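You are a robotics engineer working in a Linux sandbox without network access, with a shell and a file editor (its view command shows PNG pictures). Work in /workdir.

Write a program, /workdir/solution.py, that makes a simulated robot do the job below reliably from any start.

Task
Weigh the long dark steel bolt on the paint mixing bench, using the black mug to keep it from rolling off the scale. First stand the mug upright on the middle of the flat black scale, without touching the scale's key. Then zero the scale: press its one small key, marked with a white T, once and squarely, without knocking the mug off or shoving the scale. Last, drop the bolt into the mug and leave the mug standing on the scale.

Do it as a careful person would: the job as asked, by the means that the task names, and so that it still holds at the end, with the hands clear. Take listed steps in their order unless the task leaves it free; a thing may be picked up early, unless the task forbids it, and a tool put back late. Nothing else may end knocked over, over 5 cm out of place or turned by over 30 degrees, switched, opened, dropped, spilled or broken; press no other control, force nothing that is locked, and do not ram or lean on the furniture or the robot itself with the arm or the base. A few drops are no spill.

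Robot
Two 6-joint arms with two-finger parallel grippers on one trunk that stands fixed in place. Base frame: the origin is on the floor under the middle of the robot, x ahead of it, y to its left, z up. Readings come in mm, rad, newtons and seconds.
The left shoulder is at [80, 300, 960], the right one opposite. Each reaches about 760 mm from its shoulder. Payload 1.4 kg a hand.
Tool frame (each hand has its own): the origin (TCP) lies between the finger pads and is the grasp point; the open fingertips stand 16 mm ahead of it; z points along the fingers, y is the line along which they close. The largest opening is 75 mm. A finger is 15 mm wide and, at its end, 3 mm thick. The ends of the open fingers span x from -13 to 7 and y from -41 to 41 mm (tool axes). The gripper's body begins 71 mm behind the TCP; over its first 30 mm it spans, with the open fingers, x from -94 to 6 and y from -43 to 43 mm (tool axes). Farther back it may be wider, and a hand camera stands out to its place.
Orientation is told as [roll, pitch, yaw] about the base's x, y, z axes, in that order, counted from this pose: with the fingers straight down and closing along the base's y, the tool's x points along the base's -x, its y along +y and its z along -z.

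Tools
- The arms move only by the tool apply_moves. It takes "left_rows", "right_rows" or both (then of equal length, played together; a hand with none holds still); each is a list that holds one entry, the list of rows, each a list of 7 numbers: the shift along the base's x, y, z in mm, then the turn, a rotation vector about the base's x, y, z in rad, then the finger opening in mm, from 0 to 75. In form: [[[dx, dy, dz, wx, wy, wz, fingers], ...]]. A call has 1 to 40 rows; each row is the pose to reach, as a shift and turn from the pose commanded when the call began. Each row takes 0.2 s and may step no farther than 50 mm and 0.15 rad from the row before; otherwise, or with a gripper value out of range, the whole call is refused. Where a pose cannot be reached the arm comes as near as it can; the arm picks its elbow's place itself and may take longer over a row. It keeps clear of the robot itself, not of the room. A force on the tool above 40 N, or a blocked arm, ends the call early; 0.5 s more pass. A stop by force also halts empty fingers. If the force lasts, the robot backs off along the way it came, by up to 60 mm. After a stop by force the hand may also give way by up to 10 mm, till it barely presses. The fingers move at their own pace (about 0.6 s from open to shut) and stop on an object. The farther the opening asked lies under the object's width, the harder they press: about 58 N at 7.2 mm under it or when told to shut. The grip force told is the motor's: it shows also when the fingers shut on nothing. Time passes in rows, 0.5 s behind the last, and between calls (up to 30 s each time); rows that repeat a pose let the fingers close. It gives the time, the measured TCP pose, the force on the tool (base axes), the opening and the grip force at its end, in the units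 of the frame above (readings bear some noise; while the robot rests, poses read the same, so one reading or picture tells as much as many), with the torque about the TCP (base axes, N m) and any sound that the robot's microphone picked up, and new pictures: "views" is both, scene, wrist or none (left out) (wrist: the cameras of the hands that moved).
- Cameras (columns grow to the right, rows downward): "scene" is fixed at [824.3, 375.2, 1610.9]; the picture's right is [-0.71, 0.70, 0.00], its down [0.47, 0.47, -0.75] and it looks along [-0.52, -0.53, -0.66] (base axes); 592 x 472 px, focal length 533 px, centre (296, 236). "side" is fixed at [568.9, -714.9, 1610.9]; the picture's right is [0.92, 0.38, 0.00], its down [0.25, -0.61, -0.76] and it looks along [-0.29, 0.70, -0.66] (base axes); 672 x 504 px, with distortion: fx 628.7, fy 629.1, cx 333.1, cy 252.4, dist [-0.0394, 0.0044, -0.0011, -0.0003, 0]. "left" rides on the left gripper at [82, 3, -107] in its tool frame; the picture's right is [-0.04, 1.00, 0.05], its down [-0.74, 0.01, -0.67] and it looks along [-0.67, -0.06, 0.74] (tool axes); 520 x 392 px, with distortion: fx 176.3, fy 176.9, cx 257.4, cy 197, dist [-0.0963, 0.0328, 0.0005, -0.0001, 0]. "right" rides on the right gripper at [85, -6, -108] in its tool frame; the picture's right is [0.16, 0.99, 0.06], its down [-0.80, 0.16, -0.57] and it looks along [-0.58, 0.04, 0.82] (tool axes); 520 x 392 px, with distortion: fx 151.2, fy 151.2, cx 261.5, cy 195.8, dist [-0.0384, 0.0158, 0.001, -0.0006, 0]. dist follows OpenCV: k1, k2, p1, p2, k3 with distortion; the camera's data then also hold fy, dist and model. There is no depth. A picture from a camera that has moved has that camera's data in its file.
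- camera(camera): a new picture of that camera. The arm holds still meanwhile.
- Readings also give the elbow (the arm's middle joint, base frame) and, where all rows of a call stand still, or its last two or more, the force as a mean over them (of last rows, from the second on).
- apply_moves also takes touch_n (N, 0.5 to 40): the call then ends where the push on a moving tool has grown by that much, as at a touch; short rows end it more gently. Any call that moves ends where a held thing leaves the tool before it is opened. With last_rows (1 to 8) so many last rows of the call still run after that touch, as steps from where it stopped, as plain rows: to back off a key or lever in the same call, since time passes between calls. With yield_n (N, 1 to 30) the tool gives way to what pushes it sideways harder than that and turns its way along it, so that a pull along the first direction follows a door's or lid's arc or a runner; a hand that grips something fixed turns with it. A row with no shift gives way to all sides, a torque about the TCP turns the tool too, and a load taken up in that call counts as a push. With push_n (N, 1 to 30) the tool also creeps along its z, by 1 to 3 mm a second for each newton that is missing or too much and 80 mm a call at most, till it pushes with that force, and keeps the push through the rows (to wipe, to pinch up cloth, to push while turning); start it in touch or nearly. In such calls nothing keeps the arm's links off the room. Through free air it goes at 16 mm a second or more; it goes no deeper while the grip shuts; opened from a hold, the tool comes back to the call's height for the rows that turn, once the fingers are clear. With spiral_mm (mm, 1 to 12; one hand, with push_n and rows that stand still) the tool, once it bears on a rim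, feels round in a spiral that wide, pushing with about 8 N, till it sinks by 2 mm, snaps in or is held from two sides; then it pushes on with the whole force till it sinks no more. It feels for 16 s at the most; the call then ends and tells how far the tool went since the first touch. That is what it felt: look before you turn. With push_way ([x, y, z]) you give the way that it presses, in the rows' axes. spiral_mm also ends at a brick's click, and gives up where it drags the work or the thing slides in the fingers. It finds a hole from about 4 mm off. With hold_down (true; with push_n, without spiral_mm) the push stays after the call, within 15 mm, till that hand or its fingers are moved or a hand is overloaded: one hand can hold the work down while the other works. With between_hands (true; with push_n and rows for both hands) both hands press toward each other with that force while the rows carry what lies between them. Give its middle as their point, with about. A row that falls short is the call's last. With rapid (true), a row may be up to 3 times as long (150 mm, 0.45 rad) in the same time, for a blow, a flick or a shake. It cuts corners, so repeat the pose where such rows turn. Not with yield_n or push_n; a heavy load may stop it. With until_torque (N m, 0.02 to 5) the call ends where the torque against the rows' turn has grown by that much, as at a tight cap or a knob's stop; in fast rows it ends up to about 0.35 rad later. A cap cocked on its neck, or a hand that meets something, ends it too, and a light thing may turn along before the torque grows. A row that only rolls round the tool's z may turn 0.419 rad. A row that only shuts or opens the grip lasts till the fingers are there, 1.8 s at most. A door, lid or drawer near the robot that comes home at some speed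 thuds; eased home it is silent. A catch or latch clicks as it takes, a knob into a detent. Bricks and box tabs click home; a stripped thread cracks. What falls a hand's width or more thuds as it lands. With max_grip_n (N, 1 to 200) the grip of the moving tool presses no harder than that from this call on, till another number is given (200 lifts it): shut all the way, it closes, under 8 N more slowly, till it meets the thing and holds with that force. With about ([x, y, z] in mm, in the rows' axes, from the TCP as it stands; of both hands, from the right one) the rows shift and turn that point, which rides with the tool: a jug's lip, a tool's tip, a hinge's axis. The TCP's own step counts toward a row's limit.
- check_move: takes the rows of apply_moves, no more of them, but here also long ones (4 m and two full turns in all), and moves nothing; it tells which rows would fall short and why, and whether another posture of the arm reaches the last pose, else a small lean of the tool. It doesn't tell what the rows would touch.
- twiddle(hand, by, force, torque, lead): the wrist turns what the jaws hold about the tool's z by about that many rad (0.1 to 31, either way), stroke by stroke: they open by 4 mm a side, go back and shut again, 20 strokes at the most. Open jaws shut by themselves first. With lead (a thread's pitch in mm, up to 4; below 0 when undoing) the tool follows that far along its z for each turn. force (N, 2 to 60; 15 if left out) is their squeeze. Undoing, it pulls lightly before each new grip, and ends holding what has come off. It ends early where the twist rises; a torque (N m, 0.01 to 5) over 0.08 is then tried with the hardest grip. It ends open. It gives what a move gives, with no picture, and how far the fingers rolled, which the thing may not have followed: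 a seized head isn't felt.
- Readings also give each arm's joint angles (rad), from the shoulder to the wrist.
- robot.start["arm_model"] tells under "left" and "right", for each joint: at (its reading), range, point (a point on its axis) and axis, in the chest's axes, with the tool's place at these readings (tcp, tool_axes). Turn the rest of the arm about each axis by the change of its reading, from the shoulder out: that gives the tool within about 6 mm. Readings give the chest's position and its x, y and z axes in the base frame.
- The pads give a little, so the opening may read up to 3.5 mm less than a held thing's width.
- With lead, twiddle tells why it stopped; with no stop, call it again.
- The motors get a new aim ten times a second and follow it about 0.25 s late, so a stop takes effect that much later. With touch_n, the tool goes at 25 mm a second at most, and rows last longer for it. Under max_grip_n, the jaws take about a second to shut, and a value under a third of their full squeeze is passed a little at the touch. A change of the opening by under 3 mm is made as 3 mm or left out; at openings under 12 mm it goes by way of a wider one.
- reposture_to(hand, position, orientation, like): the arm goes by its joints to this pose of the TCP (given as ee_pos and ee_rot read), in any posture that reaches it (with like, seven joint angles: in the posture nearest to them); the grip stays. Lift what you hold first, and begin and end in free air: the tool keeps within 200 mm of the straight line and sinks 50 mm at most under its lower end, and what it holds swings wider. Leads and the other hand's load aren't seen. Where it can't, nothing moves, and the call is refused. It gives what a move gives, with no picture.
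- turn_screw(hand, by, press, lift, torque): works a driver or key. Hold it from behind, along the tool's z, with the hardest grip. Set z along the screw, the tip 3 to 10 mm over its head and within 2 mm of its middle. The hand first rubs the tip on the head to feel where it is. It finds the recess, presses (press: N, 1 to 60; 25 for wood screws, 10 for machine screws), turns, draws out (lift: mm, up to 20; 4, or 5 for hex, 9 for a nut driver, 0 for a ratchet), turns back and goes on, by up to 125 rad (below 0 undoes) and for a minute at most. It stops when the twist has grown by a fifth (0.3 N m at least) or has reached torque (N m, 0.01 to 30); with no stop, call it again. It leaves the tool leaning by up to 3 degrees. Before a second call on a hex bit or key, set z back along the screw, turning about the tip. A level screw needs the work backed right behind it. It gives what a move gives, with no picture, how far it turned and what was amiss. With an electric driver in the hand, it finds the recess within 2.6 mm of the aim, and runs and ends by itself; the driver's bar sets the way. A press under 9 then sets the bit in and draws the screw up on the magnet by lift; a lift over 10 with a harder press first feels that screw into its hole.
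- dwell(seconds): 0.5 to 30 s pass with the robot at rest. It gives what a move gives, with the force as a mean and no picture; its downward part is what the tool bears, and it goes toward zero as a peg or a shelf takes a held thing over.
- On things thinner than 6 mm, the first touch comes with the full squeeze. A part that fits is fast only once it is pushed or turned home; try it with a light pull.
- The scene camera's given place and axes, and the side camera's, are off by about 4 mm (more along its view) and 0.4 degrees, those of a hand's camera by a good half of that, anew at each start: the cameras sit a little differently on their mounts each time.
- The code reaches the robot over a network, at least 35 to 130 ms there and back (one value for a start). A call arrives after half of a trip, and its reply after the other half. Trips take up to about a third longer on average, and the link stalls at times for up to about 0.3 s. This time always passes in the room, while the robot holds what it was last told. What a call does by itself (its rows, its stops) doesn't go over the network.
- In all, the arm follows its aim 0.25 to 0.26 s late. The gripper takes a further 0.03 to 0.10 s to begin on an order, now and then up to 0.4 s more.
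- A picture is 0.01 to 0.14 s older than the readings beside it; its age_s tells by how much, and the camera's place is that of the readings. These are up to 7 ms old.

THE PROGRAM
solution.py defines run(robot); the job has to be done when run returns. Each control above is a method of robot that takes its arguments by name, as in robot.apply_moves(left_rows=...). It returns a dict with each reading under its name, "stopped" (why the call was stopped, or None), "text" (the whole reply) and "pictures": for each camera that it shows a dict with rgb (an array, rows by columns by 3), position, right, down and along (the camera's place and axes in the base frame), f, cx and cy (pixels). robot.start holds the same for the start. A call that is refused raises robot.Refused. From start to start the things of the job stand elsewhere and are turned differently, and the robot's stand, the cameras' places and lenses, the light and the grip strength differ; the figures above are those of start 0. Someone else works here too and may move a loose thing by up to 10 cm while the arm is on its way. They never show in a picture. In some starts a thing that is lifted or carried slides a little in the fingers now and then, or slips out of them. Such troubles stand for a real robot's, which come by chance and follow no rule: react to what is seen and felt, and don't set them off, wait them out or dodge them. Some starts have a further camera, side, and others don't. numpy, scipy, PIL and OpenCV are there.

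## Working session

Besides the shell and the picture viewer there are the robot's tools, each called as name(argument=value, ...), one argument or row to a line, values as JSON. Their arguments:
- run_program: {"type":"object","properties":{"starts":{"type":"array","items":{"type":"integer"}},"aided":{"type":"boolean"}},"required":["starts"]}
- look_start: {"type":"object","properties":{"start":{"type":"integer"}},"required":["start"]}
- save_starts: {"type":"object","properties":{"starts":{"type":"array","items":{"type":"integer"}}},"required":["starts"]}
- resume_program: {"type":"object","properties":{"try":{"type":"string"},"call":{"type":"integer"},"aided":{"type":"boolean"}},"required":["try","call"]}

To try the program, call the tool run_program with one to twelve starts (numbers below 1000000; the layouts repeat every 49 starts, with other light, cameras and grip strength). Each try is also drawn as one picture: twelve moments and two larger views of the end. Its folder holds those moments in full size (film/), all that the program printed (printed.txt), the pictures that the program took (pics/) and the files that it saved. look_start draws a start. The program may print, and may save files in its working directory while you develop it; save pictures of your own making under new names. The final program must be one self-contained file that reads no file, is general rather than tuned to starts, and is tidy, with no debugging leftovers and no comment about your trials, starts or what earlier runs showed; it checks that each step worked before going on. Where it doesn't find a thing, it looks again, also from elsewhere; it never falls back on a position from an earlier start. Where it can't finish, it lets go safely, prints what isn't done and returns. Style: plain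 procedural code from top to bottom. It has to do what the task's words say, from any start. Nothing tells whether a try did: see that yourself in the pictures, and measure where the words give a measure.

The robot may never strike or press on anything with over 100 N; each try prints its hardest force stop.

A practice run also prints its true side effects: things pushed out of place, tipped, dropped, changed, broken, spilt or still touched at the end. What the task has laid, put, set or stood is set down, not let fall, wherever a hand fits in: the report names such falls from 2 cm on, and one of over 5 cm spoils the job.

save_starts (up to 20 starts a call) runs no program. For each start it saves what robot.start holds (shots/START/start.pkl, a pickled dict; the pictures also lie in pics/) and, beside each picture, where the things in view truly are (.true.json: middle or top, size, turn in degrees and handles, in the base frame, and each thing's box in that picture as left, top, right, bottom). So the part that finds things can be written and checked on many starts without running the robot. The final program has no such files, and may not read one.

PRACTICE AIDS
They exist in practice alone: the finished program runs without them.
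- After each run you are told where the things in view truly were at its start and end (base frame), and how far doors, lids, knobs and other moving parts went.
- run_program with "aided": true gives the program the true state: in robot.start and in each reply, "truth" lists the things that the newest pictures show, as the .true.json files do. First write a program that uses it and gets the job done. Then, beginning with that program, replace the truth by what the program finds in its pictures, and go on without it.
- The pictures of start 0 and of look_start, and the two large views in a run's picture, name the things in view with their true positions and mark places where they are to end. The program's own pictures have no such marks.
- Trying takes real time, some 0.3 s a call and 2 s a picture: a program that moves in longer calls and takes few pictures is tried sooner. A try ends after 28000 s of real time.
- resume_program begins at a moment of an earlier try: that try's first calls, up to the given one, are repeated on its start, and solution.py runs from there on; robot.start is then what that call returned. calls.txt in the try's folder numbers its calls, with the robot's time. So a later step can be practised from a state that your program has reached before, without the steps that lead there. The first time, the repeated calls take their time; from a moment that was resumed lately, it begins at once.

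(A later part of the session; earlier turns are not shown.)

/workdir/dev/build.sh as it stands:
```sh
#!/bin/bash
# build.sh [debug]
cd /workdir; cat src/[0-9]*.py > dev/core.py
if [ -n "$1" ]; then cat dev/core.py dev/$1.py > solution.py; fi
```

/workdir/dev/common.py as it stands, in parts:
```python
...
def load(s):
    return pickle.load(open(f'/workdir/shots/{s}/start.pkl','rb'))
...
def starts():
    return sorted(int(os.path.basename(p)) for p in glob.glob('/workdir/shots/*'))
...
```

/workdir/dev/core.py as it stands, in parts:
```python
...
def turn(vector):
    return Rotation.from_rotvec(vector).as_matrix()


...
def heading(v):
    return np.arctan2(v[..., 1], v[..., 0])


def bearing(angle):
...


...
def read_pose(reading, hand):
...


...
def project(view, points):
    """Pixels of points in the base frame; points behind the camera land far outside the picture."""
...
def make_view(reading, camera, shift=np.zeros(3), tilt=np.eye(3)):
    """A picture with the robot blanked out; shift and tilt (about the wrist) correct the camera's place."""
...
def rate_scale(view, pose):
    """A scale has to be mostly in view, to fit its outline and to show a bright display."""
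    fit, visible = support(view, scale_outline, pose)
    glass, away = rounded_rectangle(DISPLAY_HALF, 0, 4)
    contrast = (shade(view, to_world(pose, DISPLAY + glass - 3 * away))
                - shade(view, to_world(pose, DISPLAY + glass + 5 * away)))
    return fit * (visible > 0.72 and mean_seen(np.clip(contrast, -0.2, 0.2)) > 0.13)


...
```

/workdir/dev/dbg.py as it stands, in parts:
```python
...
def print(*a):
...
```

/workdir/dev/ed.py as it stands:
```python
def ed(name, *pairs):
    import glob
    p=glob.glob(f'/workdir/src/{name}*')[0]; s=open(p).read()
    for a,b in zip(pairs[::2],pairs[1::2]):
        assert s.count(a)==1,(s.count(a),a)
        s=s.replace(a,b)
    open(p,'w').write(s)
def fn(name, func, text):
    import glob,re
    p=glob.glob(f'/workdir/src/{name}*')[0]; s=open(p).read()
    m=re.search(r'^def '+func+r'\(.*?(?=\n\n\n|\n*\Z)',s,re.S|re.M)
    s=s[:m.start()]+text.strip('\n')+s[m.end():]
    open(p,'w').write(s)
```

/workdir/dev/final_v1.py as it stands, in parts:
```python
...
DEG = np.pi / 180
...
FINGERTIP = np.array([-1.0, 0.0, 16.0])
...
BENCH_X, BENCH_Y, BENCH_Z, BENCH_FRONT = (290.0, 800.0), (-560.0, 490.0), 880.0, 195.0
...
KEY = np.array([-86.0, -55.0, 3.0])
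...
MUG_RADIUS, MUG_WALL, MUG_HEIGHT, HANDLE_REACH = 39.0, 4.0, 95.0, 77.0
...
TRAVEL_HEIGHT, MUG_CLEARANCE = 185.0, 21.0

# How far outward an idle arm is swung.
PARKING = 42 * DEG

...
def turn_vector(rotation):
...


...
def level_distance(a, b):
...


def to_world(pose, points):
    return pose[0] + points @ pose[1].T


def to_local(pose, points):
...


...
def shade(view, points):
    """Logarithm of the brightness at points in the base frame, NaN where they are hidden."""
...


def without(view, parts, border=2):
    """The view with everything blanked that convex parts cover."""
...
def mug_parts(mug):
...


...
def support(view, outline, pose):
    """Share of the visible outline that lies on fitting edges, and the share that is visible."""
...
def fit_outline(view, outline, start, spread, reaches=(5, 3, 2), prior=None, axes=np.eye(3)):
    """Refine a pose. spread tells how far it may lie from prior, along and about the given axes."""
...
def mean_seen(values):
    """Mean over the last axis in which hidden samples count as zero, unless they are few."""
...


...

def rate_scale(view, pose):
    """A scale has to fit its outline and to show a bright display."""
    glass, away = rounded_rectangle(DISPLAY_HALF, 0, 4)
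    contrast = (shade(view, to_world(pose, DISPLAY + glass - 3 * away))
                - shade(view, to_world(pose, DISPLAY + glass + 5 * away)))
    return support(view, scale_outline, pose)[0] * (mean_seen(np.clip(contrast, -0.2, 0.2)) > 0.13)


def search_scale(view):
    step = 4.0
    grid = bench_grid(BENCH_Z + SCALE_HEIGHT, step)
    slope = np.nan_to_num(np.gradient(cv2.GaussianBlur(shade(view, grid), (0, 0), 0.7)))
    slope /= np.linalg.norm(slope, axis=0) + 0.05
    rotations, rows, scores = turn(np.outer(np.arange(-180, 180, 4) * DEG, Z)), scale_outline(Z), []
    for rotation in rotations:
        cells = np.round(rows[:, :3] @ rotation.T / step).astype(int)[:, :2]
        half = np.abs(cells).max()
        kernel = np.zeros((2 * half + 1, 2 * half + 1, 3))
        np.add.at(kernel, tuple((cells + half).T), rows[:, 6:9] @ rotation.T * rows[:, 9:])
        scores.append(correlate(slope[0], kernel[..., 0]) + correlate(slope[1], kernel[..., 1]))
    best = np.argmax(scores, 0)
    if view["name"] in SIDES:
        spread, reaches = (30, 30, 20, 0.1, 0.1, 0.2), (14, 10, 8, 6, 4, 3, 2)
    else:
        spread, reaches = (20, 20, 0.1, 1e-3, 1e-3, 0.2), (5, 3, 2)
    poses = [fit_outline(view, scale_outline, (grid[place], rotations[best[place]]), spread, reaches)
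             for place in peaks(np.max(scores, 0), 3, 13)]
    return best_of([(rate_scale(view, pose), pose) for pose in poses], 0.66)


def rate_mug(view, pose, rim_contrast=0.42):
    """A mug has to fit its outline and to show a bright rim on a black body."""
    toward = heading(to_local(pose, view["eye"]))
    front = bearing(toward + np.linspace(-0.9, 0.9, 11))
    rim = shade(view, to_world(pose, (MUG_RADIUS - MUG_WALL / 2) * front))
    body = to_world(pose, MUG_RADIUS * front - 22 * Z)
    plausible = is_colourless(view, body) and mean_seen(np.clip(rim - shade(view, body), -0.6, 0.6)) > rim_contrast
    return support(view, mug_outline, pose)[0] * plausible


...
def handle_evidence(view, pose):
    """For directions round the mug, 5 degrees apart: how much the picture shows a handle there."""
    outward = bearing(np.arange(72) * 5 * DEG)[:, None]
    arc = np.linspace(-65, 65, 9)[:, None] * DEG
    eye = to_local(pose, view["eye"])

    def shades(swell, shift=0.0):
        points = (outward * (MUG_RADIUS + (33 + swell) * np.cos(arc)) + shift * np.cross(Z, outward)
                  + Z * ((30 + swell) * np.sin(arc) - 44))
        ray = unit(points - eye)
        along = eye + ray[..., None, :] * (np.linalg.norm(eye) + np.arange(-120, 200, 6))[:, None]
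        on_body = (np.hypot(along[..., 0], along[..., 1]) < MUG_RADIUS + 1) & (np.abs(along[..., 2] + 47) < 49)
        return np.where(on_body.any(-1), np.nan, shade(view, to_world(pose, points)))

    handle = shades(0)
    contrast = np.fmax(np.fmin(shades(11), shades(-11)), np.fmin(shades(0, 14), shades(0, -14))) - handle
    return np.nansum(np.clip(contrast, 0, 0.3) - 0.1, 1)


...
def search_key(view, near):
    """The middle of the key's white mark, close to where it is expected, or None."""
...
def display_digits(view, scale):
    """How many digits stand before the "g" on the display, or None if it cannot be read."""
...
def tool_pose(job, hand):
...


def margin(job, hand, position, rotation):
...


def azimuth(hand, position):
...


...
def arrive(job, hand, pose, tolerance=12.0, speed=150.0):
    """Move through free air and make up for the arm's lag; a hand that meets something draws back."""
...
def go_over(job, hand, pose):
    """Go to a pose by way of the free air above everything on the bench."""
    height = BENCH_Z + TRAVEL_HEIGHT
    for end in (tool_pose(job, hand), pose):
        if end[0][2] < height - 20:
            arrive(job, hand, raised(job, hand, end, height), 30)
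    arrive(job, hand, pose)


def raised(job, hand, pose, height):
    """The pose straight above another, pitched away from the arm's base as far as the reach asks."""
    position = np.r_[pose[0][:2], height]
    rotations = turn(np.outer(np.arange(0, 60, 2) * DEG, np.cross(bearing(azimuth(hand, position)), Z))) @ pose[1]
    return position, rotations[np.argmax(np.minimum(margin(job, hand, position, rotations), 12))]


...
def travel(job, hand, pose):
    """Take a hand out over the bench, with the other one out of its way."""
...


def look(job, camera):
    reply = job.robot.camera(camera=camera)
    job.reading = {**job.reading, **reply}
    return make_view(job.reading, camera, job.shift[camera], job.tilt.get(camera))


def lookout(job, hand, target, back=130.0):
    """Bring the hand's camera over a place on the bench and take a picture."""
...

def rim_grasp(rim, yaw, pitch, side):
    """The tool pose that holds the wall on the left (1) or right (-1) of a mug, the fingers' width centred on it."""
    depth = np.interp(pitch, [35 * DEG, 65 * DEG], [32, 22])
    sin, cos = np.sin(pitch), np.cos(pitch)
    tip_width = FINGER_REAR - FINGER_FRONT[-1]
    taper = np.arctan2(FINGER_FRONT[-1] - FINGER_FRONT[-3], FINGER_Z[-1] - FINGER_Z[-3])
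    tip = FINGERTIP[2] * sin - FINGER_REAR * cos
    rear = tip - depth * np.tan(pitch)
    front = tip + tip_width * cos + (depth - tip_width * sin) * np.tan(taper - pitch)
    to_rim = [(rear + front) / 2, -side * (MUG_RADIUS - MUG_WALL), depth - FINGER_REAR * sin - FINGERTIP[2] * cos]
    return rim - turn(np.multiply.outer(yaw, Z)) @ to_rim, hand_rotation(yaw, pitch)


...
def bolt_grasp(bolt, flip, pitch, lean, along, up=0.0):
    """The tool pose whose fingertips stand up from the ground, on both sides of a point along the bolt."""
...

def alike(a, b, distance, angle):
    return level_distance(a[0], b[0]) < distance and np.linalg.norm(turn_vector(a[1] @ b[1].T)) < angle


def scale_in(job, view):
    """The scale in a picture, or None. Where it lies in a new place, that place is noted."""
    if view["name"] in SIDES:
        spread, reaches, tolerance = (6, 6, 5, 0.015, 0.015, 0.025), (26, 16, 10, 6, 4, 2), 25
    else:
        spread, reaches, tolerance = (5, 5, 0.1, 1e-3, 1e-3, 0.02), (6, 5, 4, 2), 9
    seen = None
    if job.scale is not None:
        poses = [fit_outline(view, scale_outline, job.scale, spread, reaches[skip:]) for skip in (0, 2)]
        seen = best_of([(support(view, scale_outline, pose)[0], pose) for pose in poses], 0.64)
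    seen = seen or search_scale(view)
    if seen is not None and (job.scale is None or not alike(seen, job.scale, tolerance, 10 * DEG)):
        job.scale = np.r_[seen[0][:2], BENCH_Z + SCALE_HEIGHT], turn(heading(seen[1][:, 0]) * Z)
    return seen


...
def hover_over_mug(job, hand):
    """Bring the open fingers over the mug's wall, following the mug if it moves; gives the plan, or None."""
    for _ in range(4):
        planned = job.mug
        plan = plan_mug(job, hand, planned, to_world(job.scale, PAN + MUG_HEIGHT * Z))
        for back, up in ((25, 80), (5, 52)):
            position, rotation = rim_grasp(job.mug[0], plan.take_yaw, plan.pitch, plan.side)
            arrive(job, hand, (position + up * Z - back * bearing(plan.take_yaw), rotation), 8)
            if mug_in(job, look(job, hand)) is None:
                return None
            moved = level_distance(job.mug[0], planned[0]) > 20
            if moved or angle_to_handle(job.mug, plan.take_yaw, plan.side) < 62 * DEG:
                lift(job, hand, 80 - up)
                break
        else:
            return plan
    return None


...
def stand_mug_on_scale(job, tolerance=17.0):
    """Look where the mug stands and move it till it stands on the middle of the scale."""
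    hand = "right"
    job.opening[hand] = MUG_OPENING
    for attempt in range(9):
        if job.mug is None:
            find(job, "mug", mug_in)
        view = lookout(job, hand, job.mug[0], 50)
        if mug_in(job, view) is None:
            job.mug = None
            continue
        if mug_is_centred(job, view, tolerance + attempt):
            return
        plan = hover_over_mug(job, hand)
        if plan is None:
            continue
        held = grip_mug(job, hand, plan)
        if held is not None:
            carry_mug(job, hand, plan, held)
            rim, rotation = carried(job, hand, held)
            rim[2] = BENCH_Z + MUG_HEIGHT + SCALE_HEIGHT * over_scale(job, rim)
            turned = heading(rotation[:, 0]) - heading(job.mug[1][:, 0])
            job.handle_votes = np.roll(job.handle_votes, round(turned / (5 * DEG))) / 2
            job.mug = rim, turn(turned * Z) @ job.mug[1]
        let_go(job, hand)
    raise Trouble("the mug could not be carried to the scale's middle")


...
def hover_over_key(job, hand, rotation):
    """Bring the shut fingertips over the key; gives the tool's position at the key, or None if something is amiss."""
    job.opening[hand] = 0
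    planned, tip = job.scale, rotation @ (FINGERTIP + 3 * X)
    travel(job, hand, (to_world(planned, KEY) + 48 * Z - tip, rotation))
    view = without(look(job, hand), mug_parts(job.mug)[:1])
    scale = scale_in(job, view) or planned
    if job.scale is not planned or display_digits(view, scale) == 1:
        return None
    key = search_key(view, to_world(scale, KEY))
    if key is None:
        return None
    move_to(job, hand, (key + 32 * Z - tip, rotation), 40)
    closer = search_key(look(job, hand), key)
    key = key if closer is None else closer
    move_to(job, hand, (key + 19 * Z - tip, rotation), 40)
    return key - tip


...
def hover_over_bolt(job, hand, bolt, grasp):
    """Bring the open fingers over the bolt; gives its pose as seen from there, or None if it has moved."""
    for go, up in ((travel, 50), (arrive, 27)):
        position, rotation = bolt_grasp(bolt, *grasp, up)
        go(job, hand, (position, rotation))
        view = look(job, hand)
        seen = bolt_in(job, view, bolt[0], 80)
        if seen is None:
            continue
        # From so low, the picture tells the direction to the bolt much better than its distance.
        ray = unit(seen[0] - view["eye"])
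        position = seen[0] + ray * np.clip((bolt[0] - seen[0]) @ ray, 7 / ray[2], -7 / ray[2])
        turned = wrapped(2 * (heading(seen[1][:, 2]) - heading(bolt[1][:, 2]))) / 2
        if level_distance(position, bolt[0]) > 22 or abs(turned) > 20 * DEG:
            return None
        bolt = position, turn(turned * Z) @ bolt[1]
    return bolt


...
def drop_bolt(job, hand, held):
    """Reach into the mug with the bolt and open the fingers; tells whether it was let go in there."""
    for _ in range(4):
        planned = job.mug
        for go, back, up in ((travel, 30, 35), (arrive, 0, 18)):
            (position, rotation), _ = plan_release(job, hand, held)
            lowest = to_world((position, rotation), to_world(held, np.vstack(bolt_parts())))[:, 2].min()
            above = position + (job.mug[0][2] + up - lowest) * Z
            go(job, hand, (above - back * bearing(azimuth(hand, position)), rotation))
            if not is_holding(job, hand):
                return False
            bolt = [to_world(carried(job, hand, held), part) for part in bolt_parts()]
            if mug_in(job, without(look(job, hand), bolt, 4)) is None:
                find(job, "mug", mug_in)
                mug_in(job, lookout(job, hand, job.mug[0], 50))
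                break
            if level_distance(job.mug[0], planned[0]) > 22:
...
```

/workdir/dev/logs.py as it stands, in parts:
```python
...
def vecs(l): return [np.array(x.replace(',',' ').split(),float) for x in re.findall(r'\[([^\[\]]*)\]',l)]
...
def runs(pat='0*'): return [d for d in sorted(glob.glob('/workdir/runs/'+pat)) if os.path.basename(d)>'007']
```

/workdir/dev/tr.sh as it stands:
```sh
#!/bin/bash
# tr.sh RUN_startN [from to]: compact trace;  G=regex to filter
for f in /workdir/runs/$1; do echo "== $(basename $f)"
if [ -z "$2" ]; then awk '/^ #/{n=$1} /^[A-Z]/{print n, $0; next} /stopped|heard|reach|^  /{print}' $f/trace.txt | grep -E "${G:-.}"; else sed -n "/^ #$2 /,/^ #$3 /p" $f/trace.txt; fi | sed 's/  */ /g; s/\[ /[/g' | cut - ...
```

View /workdir/view/a.png

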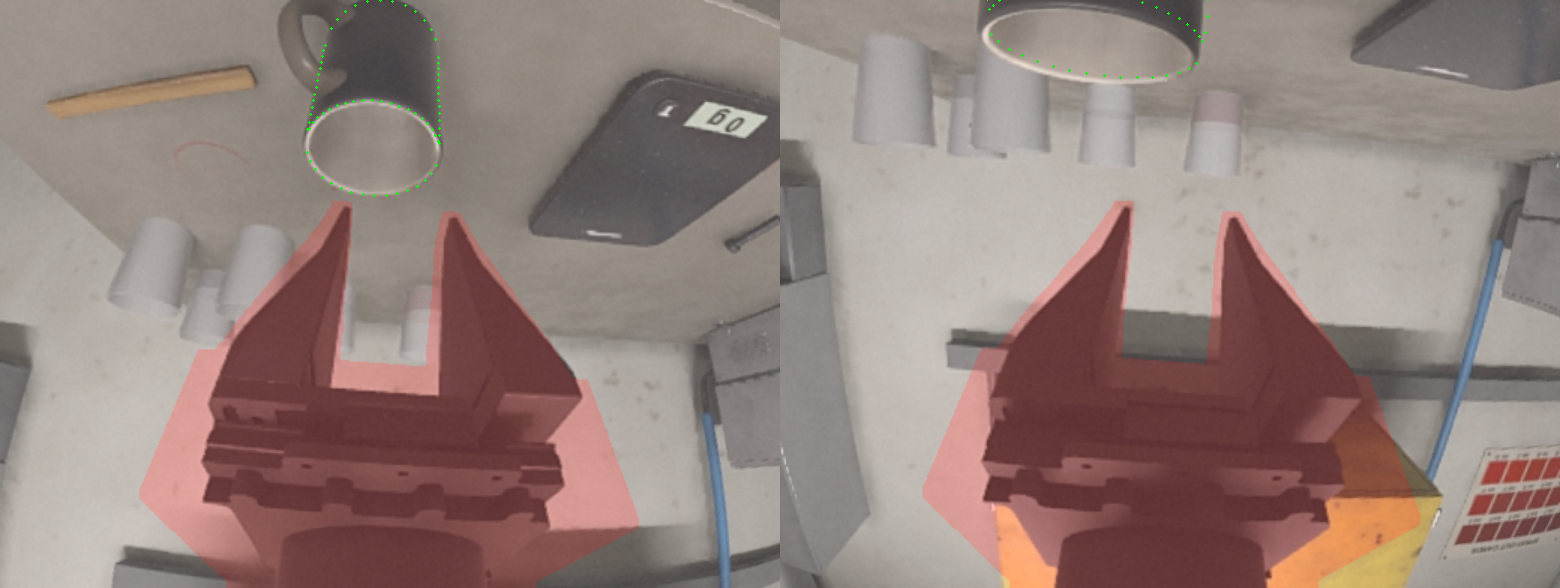

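```bash
cd /workdir/dev && cat > t_marg.py <<'E'
from logs import *
R=[];A=[]
for s in starts():
    st=load(s)
    for h in ('left','right'):
        v=c.make_view(st,h); P=c.read_pose(st,h)
        ang=np.arange(-40,30,.5); pts=v['eye']+100*(np.c_[-np.sin(ang*c.DEG),0*ang,np.cos(ang*c.DEG)]@P[1].T)
        A.append(ang[np.argmax(c.project(v,pts)[:,1]>0)])
print('edge angle',np.percentile(A,[0,5,25,50,75,95,100]))
for d in runs('01*')+runs('009*'):
    if not os.path.exists(d+'/log.pkl'): continue
    L=pickle.load(open(d+'/log.pkl','rb')); cur={}; rd=[]
    for n,kw,o in L: cur={**cur,**o}; rd.append(cur)
    cal={}; mug=None; ph='look'; k=0
    for l in open(d+'/trace.txt'):
        w=l.split()
        if l.startswith(' #'): i=int(w[0][1:])
        elif l.startswith('CAL'): cal[w[1]]=(vecs(l)[0],c.turn(np.radians(vecs(l)[1])))
        elif l.startswith('PLAN mug'): ph='mug';k=0
        elif l.startswith('PLAN release'):
            if ph!='rel':k=0
            ph='rel'
        elif l.startswith(('SET','IN ','HELD','PLAN bolt')): ph='look'
        elif l.startswith('MUG'):
            if 'None' not in l: mug=vecs(l)[0]
            if w[1] in cal:
                v=c.make_view(rd[i],w[1],*cal[w[1]]); k+=1
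                f=c.bearing(c.heading(v['eye']-mug)); P=c.read_pose(rd[i],w[1])
                ray=(mug+39*f-22*c.Z-v['eye'])@(P[1]@cal[w[1]][1])
                R.append((ph+(str(min(k,2)) if ph!='look' else ''),os.path.basename(d),i,np.arccos(-P[1][2,2])/c.DEG,c.project(v,mug+39*f-22*c.Z)[1],np.arctan2(-ray[0],ray[2])/c.DEG,'None' in l))
for ph in sorted({r[0] for r in R}):
    Q=sorted([r for r in R if r[0]==ph],key=lambda r:r[5]); print(ph,len(Q),'pitch',np.percentile([r[3] for r in Q],[0,50,100]),'ray',np.percentile([r[5] for r in Q],[0,10,50,100]))
    seen=set()
    for r in Q:
        if r[1] not in seen and len(seen)<4: seen.add(r[1]); print('   ',r[1],r[2],np.array(r[3:6]),r[6])
E
python t_marg.py
```

```text
edge angle [-22.5  -19.02 -15.   -12.    -9.    -2.48   0.5 ]
look 190 pitch [14.97 29.61 38.8 ] ray [ 6.84 11.99 16.78 43.78]
    017_start492 18 [ 26.07 118.25   6.84] False
    013_start1 18 [26.93 92.8   7.99] False
    009_start6 18 [29.91 91.12  8.23] False
    017_start500 18 [26.66 96.96  8.27] False
mug1 84 pitch [23.2  37.46 65.33] ray [-4.91 -3.1   6.38 21.31]
    017_start499 20 [ 59.49 -13.69  -4.91] False
    017_start527 20 [ 58.22 -53.58  -3.75] True
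    013_start3 20 [35.6  33.69 -2.97] False
    012_start11 61 [50.02 41.66 -2.66] False
mug2 77 pitch [19.03 36.21 65.04] ray [-8.63  3.78  8.6  16.89]
    010_start23 22 [25.86 15.17 -8.63] False
    010_start11 22 [42.52 64.73  2.11] False
    015_start8 21 [46.84 84.65  2.89] False
    009_start1 23 [56.11 65.06  2.98] False
rel1 50 pitch [32.72 58.42 73.36] ray [-10.13  -6.01   0.99  23.97]
    017_start497 133 [ 55.57  36.23 -10.13] False
    010_start23 108 [62.3  24.08 -9.56] False
    013_start5 266 [70.91 60.18 -7.49] False
    009_start6 104 [62.8  16.77 -7.09] False
rel2 49 pitch [43.12 59.94 73.3 ] ray [-10.8   -7.04  -2.3    5.04]
    009_start30 115 [ 51.8   13.55 -10.8 ] False
    017_start497 135 [55.74 44.81 -8.52] False
    010_start15 114 [51.55 -3.5  -8.37] False
    010_start23 110 [63.97 34.88 -7.53] False
```

```bash
cd /workdir/dev && W=150 ./tr.sh '017_start492' 55 84; W=150 G='BOLT|PLAN bolt|CHANGE|DOWN' ./tr.sh '017_start497'
```

```text
== 017_start492
 #55 t72 r 3 cmd [-16.3 -10. 25. ] got [-15. -9.4 28.3] at [549.2 -43.5 1052.3] F [2.7 1.8 -0.4] g 38.00 38.20 
 #56 t74 r 8 cmd [-54. -62.1 0.2] got [-57.2 -60.8 9. ] at [492. -104.3 1061.3] F [-5.5 -2. -4. ] g 38.00 38.20 
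 #57 camera right
MUG right [576.2 -40.8 999.7] [-0.9 0.1] [0.71, 0.71]
SCALE right [-2.7 2.1 1.9] [0.5 -0.1 -0.4] [0.87, 0.8] [0.88, 0.8]
CENTRED [0.5 1.9 4.7]
PLAN press right 32.72 [86.8 -12. -3. ]
 #58 t79 r 20 cmd [-17.6 -3.1 -5. ] got [-14.7 -5.4 -12. ] at [477.3 -109.7 1049.3] F [4.4 2.2 2.5] g 0.00 0.00 
 #59 t80 r 6 cmd [6.2 -8.2 -88. ] got [3.3 -7.8 -79.8] at [480.6 -117.5 969.5] F [-6.9 -3.5 -2.2] g 0.00 0.00 
 #60 camera right
SCALE right [-19.5 18.5 -8.7] [0.7 1.2 0.1] [0.9, 0.47] [0.21, 0.3]
SCALE NEW [545.8 -25. 898. ] -5.24
 #61 t82 r 6 cmd [0. 0. 94.6] got [2.3 1.5 87. ] at [482.9 -116. 1056.5] F [7.6 5.1 4.1] g 38.00 38.00 
 #62 t87 r 21 cmd [18.8 2.2 5.4] got [17.2 1.4 3.9] at [500.1 -114.6 1060.4] F [-4.9 -1.6 -4.7] g 38.00 38.00 
 #63 t89 r 3 cmd [-8.1 11.3 -3.7] got [-6.4 8.7 -3.7] at [493.7 -105.9 1056.7] F [9.8 3.2 5.6] g 38.00 38.00 
 #64 camera right
MUG right [575.1 -38.7 1000.5] [-1. 0.4] [0.72, 0.72]
SCALE right [16. -14.1 3. ] [0.5 -0.1 -0.1] [0.9, 0.8] [0.4, 0.81]
CENTRED [0.3 1.6 4.5]
PLAN press right 26.70 [110. -6. 0.]
 #65 t95 r 28 cmd [-37.8 17.1 -0.2] got [-37.1 19. 1.3] at [456.6 -86.9 1058. ] F [4.8 2. 3.3] g 0.00 0.00 
 #66 t97 r 7 cmd [14.6 -13.3 -94.8] got [11.4 -12.9 -85.2] at [468. -99.8 972.8] F [-5.8 -2.8 -1.5] g 0.00 0.00 
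 #67 camera right
SCALE right [-7.8 -6.6 -1.3] [0.7 0.5 0.6] [0.76, 0.55] [0.76, 0.55]
 #68 t99 r 6 cmd [-2.6 -8.7 -24.6] got [-1.6 -9.9 -30.8] at [466.4 -109.7 942. ] F [7. 5.4 2. ] g 0.00 0.00 
 #69 camera right
KEY [0.6 -1.2 -0. ] [3.5 -1.6 0. ]
 #70 t100 r 3 cmd [2.5 -0.4 -6.6] got [2.6 -0.2 -6. ] at [469. -109.9 936. ] F [6.3 4.3 2.1] g 0.00 0.00 
 #71 t101 r 1 cmd [-0.1 -0.1 -6.6] got [0.2 0.4 -7.4] at [469.2 -109.5 928.6] F [6. 4.1 1.4] g 0.00 0.00 
 #72 t101 r 1 cmd [-0.2 -0.3 -4.1] got [-0.3 0.1 -3.6] at [468.9 -109.4 925. ] F [3.2 2.1 2.1] g 0.00 0.00 
 #73 t102 r 1 cmd [-0. -0.4 -2.9] got [0.2 -0.4 -3.3] at [469.1 -109.8 921.7] F [2.5 1.9 1.4] g 0.00 0.00 
 #74 t103 r 1 cmd [-0.2 -0.2 -2.5] got [-0.6 -1. -3.7] at [468.5 -110.8 918. ] F [3. 2.7 1.3] g 0.00 0.00 
 #75 t104 r 1 cmd [0.2 0.3 -2.5] got [-0.1 0.2 -0.2] at [468.4 -110.6 917.8] F [2.6 2.3 2.2] g 0.00 0.00 
 #76 t104 r 1 cmd [0. 0. -2.5] got [0. -0.2 -1.3] at [468.4 -110.8 916.5] F [2.8 2.6 2.3] g 0.00 0.00 heard:click
PRESS True [-0.4 -0.7 0.2]
 #77 t106 r 3 cmd [-0. -0. -5.] got [0. -0.3 -1. ] at [468.4 -111.1 915.5] F [4.8 4.5 4.4] g 0.00 0.00 
 #78 t107 r 3 cmd [0. 0. 35.] got [-0.5 -0.1 25.9] at [467.9 -111.2 941.4] F [-2.8 -2. -2.5] g 0.00 0.00 
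 #79 t107 r 1 cmd [0. 0. 9.1] got [0.8 0.3 11.4] at [468.7 -110.9 952.8] F [-4.6 -3.1 -3. ] g 0.00 0.00 
 #80 dwell 3
 #81 camera right
SCALE right [-5.9 -7.6 0.4] [0.9 0.2 0.5] [0.65, 0.42] [0.65, 0.42]
DIGITS right None
 #82 t113 r 7 cmd [0. 0. 112.3] got [1.2 1.6 107.2] at [469.9 -109.3 1060. ] F [7.1 4.4 3.8] g 0.00 0.00 
 #83 t119 r 26 cmd [-18.9 -9.4 3.5] got [-19.1 -9.9 5.2] at [450.8 -119.2 1065.2] F [-3.1 -1.2 -4.7] g 0.00 0.00 
 #84 t120 r 3 cmd [-15.3 10.7 -6.4] got [-14.9 10.6 -4.2] at [435.9 -108.6 1061. ] F [-0.6 -0.8 0.2] g 0.00 0.00 
== 017_start497
#79 BOLT scene [524.9 158.8 888.3] -77.46
#80 BOLT side [525.6 157.4 888.3] -79.60
#88 BOLT left [523. 159.5 888.3] -78.78
#88 PLAN bolt left 2.85 [180. 10. -5. -16.]
#91 BOLT left [500.9 176.8 888.3] -80.34
#96 CHANGE 0.07 [686. 464. 888.1] 96.00
#97 BOLT scene [525. 158.6 888.3] -77.34
#98 BOLT side [525.7 156.4 888.3] -79.36
#101 BOLT left [523.9 161.3 888.3] -78.36
#101 PLAN bolt left 5.67 [180. 5. -15. -12.]
#104 BOLT left [504.4 167.8 888.3] -75.37
#106 BOLT left [501.8 173.2 888.3] -76.68
#121 DOWN [0.3 -0.3 -8.9]
```

```bash
cd /workdir/dev && python - <<'E'
from ed import *
ed('35', '''def rate_scale(view, pose):
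    """A scale has to be mostly in view, to fit its outline and to show a bright display."""
    fit, visible = support(view, scale_outline, pose)
''', '''def rate_scale(view, pose, was):
    """A scale has to fit its outline and to show a bright display; far from where it was, to be mostly in view."""
    fit, visible = support(view, scale_outline, pose)
    plausible = visible > 0.72 or (was is not None and alike(pose, was, 120, 20 * DEG))
''', "    return fit * (visible > 0.72 and mean_seen(", "    return fit * (plausible and mean_seen(",
"def search_scale(view):", "def search_scale(view, was=None):",
"(rate_scale(view, pose), pose)", "(rate_scale(view, pose, was), pose)",
'''    toward = heading(to_local(pose, view["eye"]))
    front = bearing(toward + np.linspace(-0.9, 0.9, 11))
''','''    eye = to_local(pose, view["eye"])
    front = bearing(heading(eye) + np.linspace(-0.9, 0.9, 11))
''', "    body = to_world(pose, MUG_RADIUS * front - 22 * Z)", "    body = to_world(pose, MUG_RADIUS * front - np.clip(np.linalg.norm(eye) / 16, 10, 22) * Z)")
ed('50', '''def alike(a, b, distance, angle):
    return level_distance(a[0], b[0]) < distance and np.linalg.norm(turn_vector(a[1] @ b[1].T)) < angle


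''', '', "(26, 16, 10, 6, 4, 2), 25", "(26, 16, 10, 6, 4, 2), POSTURE_ERROR",
"    seen = seen or search_scale(view)\n", "    seen = seen or search_scale(view, job.scale)\n",
'''            arrive(job, hand, (position + up * Z - back * bearing(plan.take_yaw), rotation), 8)
''','''            above = position + up * Z - back * bearing(plan.take_yaw)
            arrive(job, hand, mug_viewpoint(job, hand, above, rotation), 8)
''',
'''    for attempt in range(9):
        if job.mug is None:''','''    for attempt, back in enumerate((50, 50, 85) * 3):
        if job.mug is None:''', "        view = lookout(job, hand, job.mug[0], 50)\n", "        view = lookout(job, hand, job.mug[0], back)\n",
'''    travel(job, hand, (to_world(planned, KEY) + 48 * Z - tip, rotation))
    view = without(look(job, hand), mug_parts(job.mug)[:1])
    scale = scale_in(job, view) or planned
    if job.scale is not planned or display_digits(view, scale) == 1:
        return None
    key = search_key(view, to_world(scale, KEY))
    if key is None:
        return None
''','''    for go in (travel_above, arrive):
        go(job, hand, (to_world(scale, KEY) + 48 * Z - tip, rotation))
        view = without(look(job, hand), mug_parts(job.mug)[:1])
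        scale = scale_in(job, view) or scale
        if job.scale is not planned:
            return None
    key = search_key(view, to_world(scale, KEY))
    if key is None or display_digits(view, scale) == 1:
        return None
''', "    planned, tip = job.scale, rotation @ (FINGERTIP + 3 * X)\n", "    scale, planned, tip = job.scale, job.scale, rotation @ (FINGERTIP + 3 * X)\n",
'''    for go, up in ((travel, 50), (arrive, 27)):
        position, rotation = bolt_grasp(bolt, *grasp, up)
        go(job, hand, (position, rotation))
''','''    planned = bolt
    for go, up in ((travel_above, 50), (arrive, 50), (arrive, 27)):
        go(job, hand, bolt_grasp(bolt, *grasp, up))
''', "        if level_distance(position, bolt[0]) > 22 or abs(turned) > 20 * DEG:", "        if level_distance(position, planned[0]) > POSTURE_ERROR or abs(turned) > 20 * DEG:",
"            go(job, hand, (above - back * bearing(azimuth(hand, position)), rotation))", "            go(job, hand, mug_viewpoint(job, hand, above - back * bearing(azimuth(hand, position)), rotation))")
ed('10', '''def to_world(pose, points):''', '''def alike(a, b, distance, angle):
    return level_distance(a[0], b[0]) < distance and np.linalg.norm(turn_vector(a[1] @ b[1].T)) < angle


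def to_world(pose, points):''', '''# How far outward an idle arm is swung.
''','''# How far a thing may seem to have moved only because the hand looks at it in another posture.
POSTURE_ERROR = 42.0

# How far outward an idle arm is swung.
''')
ed('40', '''    height = BENCH_Z + TRAVEL_HEIGHT
    for end in (tool_pose(job, hand), pose):
        if end[0][2] < height - 20:
            arrive(job, hand, raised(job, hand, end, height), 30)
''','''    for end in (tool_pose(job, hand), pose):
        if end[0][2] < BENCH_Z + TRAVEL_HEIGHT - 20:
            arrive(job, hand, raised(job, hand, end), 30)
''', '''def raised(job, hand, pose, height):
    """The pose straight above another, pitched away from the arm's base as far as the reach asks."""
    position = np.r_[pose[0][:2], height]
''','''def raised(job, hand, pose):
    """The pose in the free air straight above another, pitched away from the arm's base as far as the reach asks."""
    position = np.r_[pose[0][:2], BENCH_Z + TRAVEL_HEIGHT]
''', '''def look(job, camera):''','''def travel_above(job, hand, pose):
    travel(job, hand, raised(job, hand, pose))


def look(job, camera):''')
ed('45','''def rim_grasp(''','''def mug_viewpoint(job, hand, position, rotation):
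    """A pose drawn back, within reach, till the near side of the mug lies well inside the hand's picture."""
    view, back = make_view(job.robot.start, hand), -bearing(heading(rotation[:, 2]))
    positions = position + np.outer(range(0, 101, 5), back)
    near_side = (job.mug[0] + MUG_RADIUS * back - 10 * Z - positions) @ rotation
    pixels = project(view, to_world(read_pose(job.robot.start, hand), near_side))
    inside = np.minimum(pixels, view["grey"].shape[::-1] - pixels).min(1)
    room = margin(job, hand, positions, rotation[None])
    return positions[np.argmax(np.minimum(inside, 35) + 10 * np.minimum(room, 6))], rotation


def rim_grasp(''')
E
./build.sh dbg; cat > t_mug.py <<'E'
from logs import *
import sys, importlib.util
sp=importlib.util.spec_from_file_location('old','/workdir/dev/final_v1.py'); old=importlib.util.module_from_spec(sp); sp.loader.exec_module(old)
R=[];B=[]
for d in runs('01[0457]*'):
    L=pickle.load(open(d+'/log.pkl','rb')); cur={}; rd=[]
    for n,kw,o in L: cur={**cur,**o}; rd.append(cur)
    cal={}; mug=None
    for l in open(d+'/trace.txt'):
        w=l.split()
        if l.startswith(' #'): i=int(w[0][1:])
        elif l.startswith('CAL'): cal[w[1]]=(vecs(l)[0],c.turn(np.radians(vecs(l)[1])))
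        elif l.startswith('MUG'):
            if 'None' not in l: mug=vecs(l)[0]
            if w[1] in cal and not ('527' in d and i>22):
                v=c.make_view(rd[i],w[1],*cal[w[1]])
                p=c.fit_outline(v,c.mug_outline,(mug,np.eye(3)),(8,8,6,.015,.015,1e-4),(20,12,7,4,2) if 'None' in l else (4,2))
                eye=c.to_local(p,v['eye']); f=c.bearing(c.heading(eye)+np.linspace(-.9,.9,11)); rim=c.shade(v,c.to_world(p,37*f))
                k=[c.mean_seen(np.clip(rim-c.shade(v,c.to_world(p,39*f-z*c.Z)),-.6,.6)) for z in (22,np.clip(np.linalg.norm(eye)/16,10,22))]
                R.append((old.rate_mug(v,p,.12),c.rate_mug(v,p,.12),*k))
                if min(R[-1][:2])<.47: print(os.path.basename(d),i,np.array(R[-1]))
                job=SimpleNamespace(robot=SimpleNamespace(start=rd[0]),reading=rd[i],mug=(mug,np.eye(3)),tilt={w[1]:cal[w[1]][1]},shift={w[1]:cal[w[1]][0]})
                t=c.tool_pose(job,w[1]); b=np.linalg.norm(c.mug_viewpoint(job,w[1],*t)[0]-t[0]); B.append(b)
                if b>22: print('back',os.path.basename(d),i,round(b))
print(len(R)); print(np.percentile(R,[0,1,5,25,50],axis=0)); print(np.mean(np.array(B)>0))
E
python t_mug.py
```

```text
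017_start527 20 [0.   0.92 0.   0.22]
back 017_start527 20 75
248
[[0.   0.57 0.   0.22]
 [0.58 0.59 0.4  0.42]
 [0.65 0.65 0.46 0.51]
 [0.74 0.74 0.51 0.54]
 [0.81 0.81 0.55 0.56]]
0.04838709677419355
```

run_program(
  starts=[527,497,492,1017,1005,991],
)

```text
start 527: the program ran to its end; ended at 181 s after 132 calls; force stops 0; side effects: none; picture: runs/018_start527/film.png
truly, at the start (base frame, mm): mug middle [535.0, -272.0, 920.0], turned -137.0 degrees; kitchen scale pan top [641.0, 9.0, 890.0], turned -87.0 degrees; kitchen scale tare button middle [540.0, -52.0, 891.0], slid to -0.0 (shut 0.0, open 2.0); twelve mm long bolt middle [679.0, 203.0, 881.0], turned 78.0 degrees; spray gun cup middle [506.0, 403.0, 930.0], turned -99.0 degrees; stirring stick middle [606.0, -449.0, 876.0], turned -75.0 degrees; spray gun cup middle [646.0, 409.0, 930.0], turned -100.0 degrees; engine enamel tin middle [508.0, 549.0, 921.0], turned -101.0 degrees; mixing bench middle drawer middle [630.0, 354.0, 733.0], slid to 0.0 (shut 0.0, open 336.0); mixing bench right drawer middle [661.0, -269.0, 733.0], slid to 0.0 (shut 0.0, open 336.0); kitchen scale middle [623.0, 8.0, 881.0], turned -87.0 degrees; engine enamel tin middle [490.0, 694.0, 921.0], turned -79.0 degrees; gun washer start button middle [738.0, 559.0, 942.0], slid to -0.0 (shut 0.0, open 4.0)
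truly, at the end (base frame, mm): mug middle [642.0, -2.0, 938.0], turned -80.0 degrees; kitchen scale tare button middle [540.0, -52.0, 891.0], slid to -0.0 (shut 0.0, open 2.0); twelve mm long bolt middle [639.0, 16.0, 907.0], turned 62.0 degrees; spray gun cup middle [506.0, 403.0, 930.0], turned -99.0 degrees; engine enamel tin middle [508.0, 549.0, 921.0], turned -101.0 degrees; stirring stick middle [606.0, -449.0, 876.0], turned -75.0 degrees; spray gun cup middle [646.0, 409.0, 930.0], turned -100.0 degrees
truly, parts that move: kitchen scale tare button slides from 0 (shut) to 2 (open) mm: -0 at the start, -0 to 2 on the way, -0 at the end; mixing bench middle drawer slides from 0 (shut) to 336 (open) mm: 0 at the start, 0 to 0 on the way, 0 at the end; mixing bench right drawer slides from 0 (shut) to 336 (open) mm: 0 at the start, 0 to 0 on the way, 0 at the end; gun washer start button slides from 0 (shut) to 4 (open) mm: -0 at the start, -0 to -0 on the way, -0 at the end

start 497: the program ran to its end; ended at 207 s after 146 calls; force stops 0; side effects: none; picture: runs/018_start497/film.png
truly, at the start (base frame, mm): mug middle [499.0, -374.0, 920.0], turned -86.0 degrees; kitchen scale pan top [531.0, -75.0, 891.0], turned -91.0 degrees; kitchen scale tare button middle [427.0, -129.0, 892.0], slid to -0.0 (shut 0.0, open 2.0); twelve mm long bolt middle [521.0, 166.0, 881.0], turned 12.0 degrees; stirring stick middle [468.0, -583.0, 877.0], turned -79.0 degrees; engine enamel tin middle [431.0, 472.0, 922.0], turned -104.0 degrees; spray gun cup middle [420.0, 327.0, 930.0], turned -103.0 degrees; engine enamel tin middle [422.0, 618.0, 922.0], turned -83.0 degrees; underseal tin middle [427.0, 769.0, 922.0], turned -104.0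 degrees; spray gun cup middle [560.0, 325.0, 930.0], turned -104.0 degrees; mixing bench right drawer middle [534.0, -407.0, 733.0], slid to 0.0 (shut 0.0, open 336.0); gun washer air valve middle [634.0, 593.0, 933.0], turned to -0.0 degrees (shut 0.0, open 90.0); gun washer start button middle [660.0, 415.0, 943.0], slid to -0.0 (shut 0.0, open 4.0)
truly, at the end (base frame, mm): mug middle [547.0, -78.0, 938.0], turned -40.0 degrees; kitchen scale pan top [531.0, -75.0, 891.0], turned -91.0 degrees; kitchen scale tare button middle [427.0, -129.0, 892.0], slid to -0.0 (shut 0.0, open 2.0); twelve mm long bolt middle [543.0, -68.0, 929.0], turned -156.0 degrees; engine enamel tin middle [431.0, 472.0, 922.0], turned -104.0 degrees; engine enamel tin middle [422.0, 618.0, 922.0], turned -83.0 degrees; spray gun cup middle [420.0, 327.0, 930.0], turned -103.0 degrees; stirring stick middle [468.0, -583.0, 877.0], turned -79.0 degrees; underseal tin middle [427.0, 769.0, 922.0], turned -104.0 degrees; spray gun cup middle [560.0, 325.0, 930.0], turned -104.0 degrees; gun washer air valve middle [634.0, 593.0, 933.0], turned to -0.0 degrees (shut 0.0, open 90.0); mixing bench right drawer middle [534.0, -407.0, 733.0], slid to 0.0 (shut 0.0, open 336.0); gun washer start button middle [660.0, 415.0, 943.0], slid to -0.0 (shut 0.0, open 4.0)
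truly, parts that move: kitchen scale tare button slides from 0 (shut) to 2 (open) mm: -0 at the start, -0 to 2 on the way, -0 at the end; mixing bench right drawer slides from 0 (shut) to 336 (open) mm: 0 at the start, 0 to 0 on the way, 0 at the end; gun washer air valve turns from 0 (shut) to 90 (open) degrees: -0 at the start, -0 to -0 on the way, -0 at the end; gun washer start button slides from 0 (shut) to 4 (open) mm: -0 at the start, -0 to -0 on the way, -0 at the end; mixing bench middle drawer slides from 0 (shut) to 336 (open) mm: 0 at the start, 0 to 0 on the way, 0 at the end; gun washer lid turns from 0 (shut) to 88 (open) degrees: -0 at the start, -0 to -0 on the way, -0 at the end

start 492: the program ran to its end; ended at 188 s after 137 calls; force stops 0; side effects: none; picture: runs/018_start492/film.png
truly, at the start (base frame, mm): mug middle [542.0, -272.0, 933.0], turned -147.0 degrees; kitchen scale pan top [578.0, -58.0, 904.0], turned -95.0 degrees; kitchen scale tare button middle [469.0, -103.0, 905.0], slid to -0.0 (shut 0.0, open 2.0); twelve mm long bolt middle [504.0, 260.0, 894.0], turned 64.0 degrees; spray gun cup middle [501.0, 352.0, 943.0], turned -108.0 degrees; stirring stick middle [477.0, -511.0, 890.0], turned -83.0 degrees; mixing bench right drawer middle [557.0, -341.0, 746.0], slid to 0.0 (shut 0.0, open 336.0); engine enamel tin middle [524.0, 496.0, 935.0], turned -109.0 degrees; spray gun cup middle [640.0, 338.0, 943.0], turned -109.0 degrees; mixing bench middle drawer middle [616.0, 279.0, 746.0], slid to 0.0 (shut 0.0, open 336.0); kitchen scale middle [560.0, -56.0, 895.0], turned -95.0 degrees; mixing cup middle [659.0, -427.0, 941.0], turned -118.0 degrees; engine enamel tin middle [527.0, 642.0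, 935.0], turned -87.0 degrees
truly, at the end (base frame, mm): mug middle [568.0, -68.0, 951.0], turned -111.0 degrees; kitchen scale tare button middle [469.0, -103.0, 905.0], slid to -0.0 (shut 0.0, open 2.0); twelve mm long bolt middle [575.0, -51.0, 919.0], turned 62.0 degrees; stirring stick middle [477.0, -511.0, 890.0], turned -83.0 degrees; spray gun cup middle [501.0, 352.0, 943.0], turned -108.0 degrees; engine enamel tin middle [524.0, 496.0, 935.0], turned -109.0 degrees; engine enamel tin middle [527.0, 642.0, 935.0], turned -87.0 degrees; mixing cup middle [659.0, -427.0, 941.0], turned -118.0 degrees; spray gun cup middle [640.0, 338.0, 943.0], turned -109.0 degrees
truly, parts that move: kitchen scale tare button slides from 0 (shut) to 2 (open) mm: -0 at the start, -0 to 2 on the way, -0 at the end; mixing bench right drawer slides from 0 (shut) to 336 (open) mm: 0 at the start, 0 to 0 on the way, 0 at the end; mixing bench middle drawer slides from 0 (shut) to 336 (open) mm: 0 at the start, 0 to 0 on the way, 0 at the end; gun washer start button slides from 0 (shut) to 4 (open) mm: -0 at the start, -0 to -0 on the way, -0 at the end; gun washer air valve turns from 0 (shut) to 90 (open) degrees: -0 at the start, -0 to -0 on the way, -0 at the end

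start 1017: the program ran to its end; ended at 179 s after 135 calls; force stops 0; side effects: none; picture: runs/018_start1017/film.png
truly, at the start (base frame, mm): mug middle [535.0, -272.0, 920.0], turned -137.0 degrees; kitchen scale pan top [641.0, 9.0, 890.0], turned -87.0 degrees; kitchen scale tare button middle [540.0, -52.0, 891.0], slid to -0.0 (shut 0.0, open 2.0); twelve mm long bolt middle [679.0, 203.0, 881.0], turned 78.0 degrees; spray gun cup middle [507.0, 405.0, 930.0], turned -99.0 degrees; stirring stick middle [606.0, -449.0, 876.0], turned -75.0 degrees; spray gun cup middle [646.0, 409.0, 930.0], turned -100.0 degrees; engine enamel tin middle [508.0, 549.0, 921.0], turned -101.0 degrees; mixing bench middle drawer middle [630.0, 354.0, 733.0], slid to 0.0 (shut 0.0, open 336.0); mixing bench right drawer middle [661.0, -269.0, 733.0], slid to 0.0 (shut 0.0, open 336.0); kitchen scale middle [623.0, 8.0, 881.0], turned -87.0 degrees; engine enamel tin middle [490.0, 694.0, 921.0], turned -79.0 degrees; gun washer start button middle [738.0, 559.0, 942.0], slid to -0.0 (shut 0.0, open 4.0)
truly, at the end (base frame, mm): mug middle [643.0, -6.0, 938.0], turned -88.0 degrees; kitchen scale pan top [641.0, 9.0, 890.0], turned -87.0 degrees; kitchen scale tare button middle [540.0, -52.0, 891.0], slid to -0.0 (shut 0.0, open 2.0); twelve mm long bolt middle [628.0, 12.0, 929.0], turned 63.0 degrees; spray gun cup middle [507.0, 405.0, 930.0], turned -99.0 degrees; engine enamel tin middle [508.0, 549.0, 921.0], turned -101.0 degrees; engine enamel tin middle [490.0, 694.0, 921.0], turned -79.0 degrees; stirring stick middle [606.0, -449.0, 876.0], turned -75.0 degrees; spray gun cup middle [646.0, 409.0, 930.0], turned -100.0 degrees
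truly, parts that move: kitchen scale tare button slides from 0 (shut) to 2 (open) mm: -0 at the start, -0 to 2 on the way, -0 at the end; mixing bench middle drawer slides from 0 (shut) to 336 (open) mm: 0 at the start, 0 to 0 on the way, 0 at the end; mixing bench right drawer slides from 0 (shut) to 336 (open) mm: 0 at the start, 0 to 0 on the way, 0 at the end; gun washer start button slides from 0 (shut) to 4 (open) mm: -0 at the start, -0 to -0 on the way, -0 at the end

start 1005: the program ran to its end; ended at 256 s after 176 calls; force stops 0; side effects: none; picture: runs/018_start1005/film.png
truly, at the start (base frame, mm): mug middle [468.0, -282.0, 929.0], turned 167.0 degrees; kitchen scale pan top [583.0, -44.0, 900.0], turned -90.0 degrees; kitchen scale tare button middle [479.0, -99.0, 901.0], slid to -0.0 (shut 0.0, open 2.0); twelve mm long bolt middle [567.0, 255.0, 890.0], turned 46.0 degrees; spray gun cup middle [470.0, 357.0, 939.0], turned -103.0 degrees; engine enamel tin middle [480.0, 502.0, 931.0], turned -104.0 degrees; spray gun cup middle [610.0, 357.0, 939.0], turned -104.0 degrees; stirring stick middle [588.0, -442.0, 886.0], turned -70.0 degrees; mixing bench right drawer middle [588.0, -270.0, 742.0], slid to 0.0 (shut 0.0, open 336.0); mixing bench middle drawer middle [591.0, 354.0, 742.0], slid to 0.0 (shut 0.0, open 336.0); kitchen scale middle [565.0, -44.0, 891.0], turned -90.0 degrees; engine enamel tin middle [470.0, 648.0, 931.0], turned -82.0 degrees; mixing cup middle [699.0, -371.0, 937.0], turned -41.0 degrees
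truly, at the end (base frame, mm): mug middle [567.0, -42.0, 947.0], turned 170.0 degrees; kitchen scale pan top [583.0, -44.0, 900.0], turned -90.0 degrees; kitchen scale tare button middle [479.0, -99.0, 901.0], slid to -0.0 (shut 0.0, open 2.0); twelve mm long bolt middle [584.0, -33.0, 938.0], turned 80.0 degrees; engine enamel tin middle [480.0, 502.0, 931.0], turned -104.0 degrees; spray gun cup middle [470.0, 357.0, 939.0], turned -103.0 degrees; engine enamel tin middle [470.0, 648.0, 931.0], turned -82.0 degrees; stirring stick middle [588.0, -442.0, 886.0], turned -70.0 degrees; spray gun cup middle [610.0, 357.0, 939.0], turned -104.0 degrees
truly, parts that move: kitchen scale tare button slides from 0 (shut) to 2 (open) mm: -0 at the start, -0 to 1.9 on the way, -0 at the end; mixing bench right drawer slides from 0 (shut) to 336 (open) mm: 0 at the start, 0 to 0 on the way, 0 at the end; mixing bench middle drawer slides from 0 (shut) to 336 (open) mm: 0 at the start, 0 to 0 on the way, 0 at the end; gun washer start button slides from 0 (shut) to 4 (open) mm: -0 at the start, -0 to -0 on the way, -0 at the end; gun washer air valve turns from 0 (shut) to 90 (open) degrees: -0 at the start, -0 to -0 on the way, -0 at the end

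start 991: the program ran to its end; ended at 187 s after 131 calls; force stops 0; side effects: none; picture: runs/018_start991/film.png
truly, at the start (base frame, mm): mug middle [459.0, -224.0, 918.0], turned -155.0 degrees; kitchen scale pan top [561.0, -16.0, 889.0], turned -87.0 degrees; kitchen scale tare button middle [460.0, -76.0, 890.0], slid to -0.0 (shut 0.0, open 2.0); twelve mm long bolt middle [609.0, 237.0, 879.0], turned 107.0 degrees; spray gun cup middle [429.0, 380.0, 928.0], turned -100.0 degrees; stirring stick middle [524.0, -479.0, 875.0], turned -75.0 degrees; mixing bench middle drawer middle [553.0, 323.0, 731.0], slid to 0.0 (shut 0.0, open 336.0); spray gun cup middle [569.0, 385.0, 928.0], turned -101.0 degrees; mixing bench right drawer middle [580.0, -300.0, 731.0], slid to 0.0 (shut 0.0, open 336.0); engine enamel tin middle [432.0, 525.0, 920.0], turned -101.0 degrees; kitchen scale middle [543.0, -17.0, 880.0], turned -87.0 degrees; mixing cup middle [734.0, -312.0, 926.0], turned -116.0 degrees; engine enamel tin middle [415.0, 670.0, 920.0], turned -79.0 degrees
truly, at the end (base frame, mm): mug middle [551.0, -30.0, 936.0], turned -111.0 degrees; kitchen scale tare button middle [460.0, -76.0, 890.0], slid to -0.0 (shut 0.0, open 2.0); twelve mm long bolt middle [557.0, -12.0, 906.0], turned 59.0 degrees; engine enamel tin middle [432.0, 525.0, 920.0], turned -101.0 degrees; spray gun cup middle [429.0, 380.0, 928.0], turned -100.0 degrees; engine enamel tin middle [415.0, 670.0, 920.0], turned -79.0 degrees; stirring stick middle [524.0, -479.0, 875.0], turned -75.0 degrees; spray gun cup middle [569.0, 385.0, 928.0], turned -101.0 degrees; gun washer start button middle [662.0, 528.0, 941.0], slid to -0.0 (shut 0.0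, open 4.0)
truly, parts that move: kitchen scale tare button slides from 0 (shut) to 2 (open) mm: -0 at the start, -0 to 2 on the way, -0 at the end; mixing bench middle drawer slides from 0 (shut) to 336 (open) mm: 0 at the start, 0 to 0 on the way, 0 at the end; mixing bench right drawer slides from 0 (shut) to 336 (open) mm: 0 at the start, 0 to 0 on the way, 0 at the end; gun washer start button slides from 0 (shut) to 4 (open) mm: -0 at the start, -0 to -0 on the way, -0 at the end; gun washer air valve turns from 0 (shut) to 90 (open) degrees: -0 at the start, -0 to -0 on the way, -0 at the end; gun washer lid turns from 0 (shut) to 88 (open) degrees: -0 at the start, -0 to -0 on the way, -0 at the end
```

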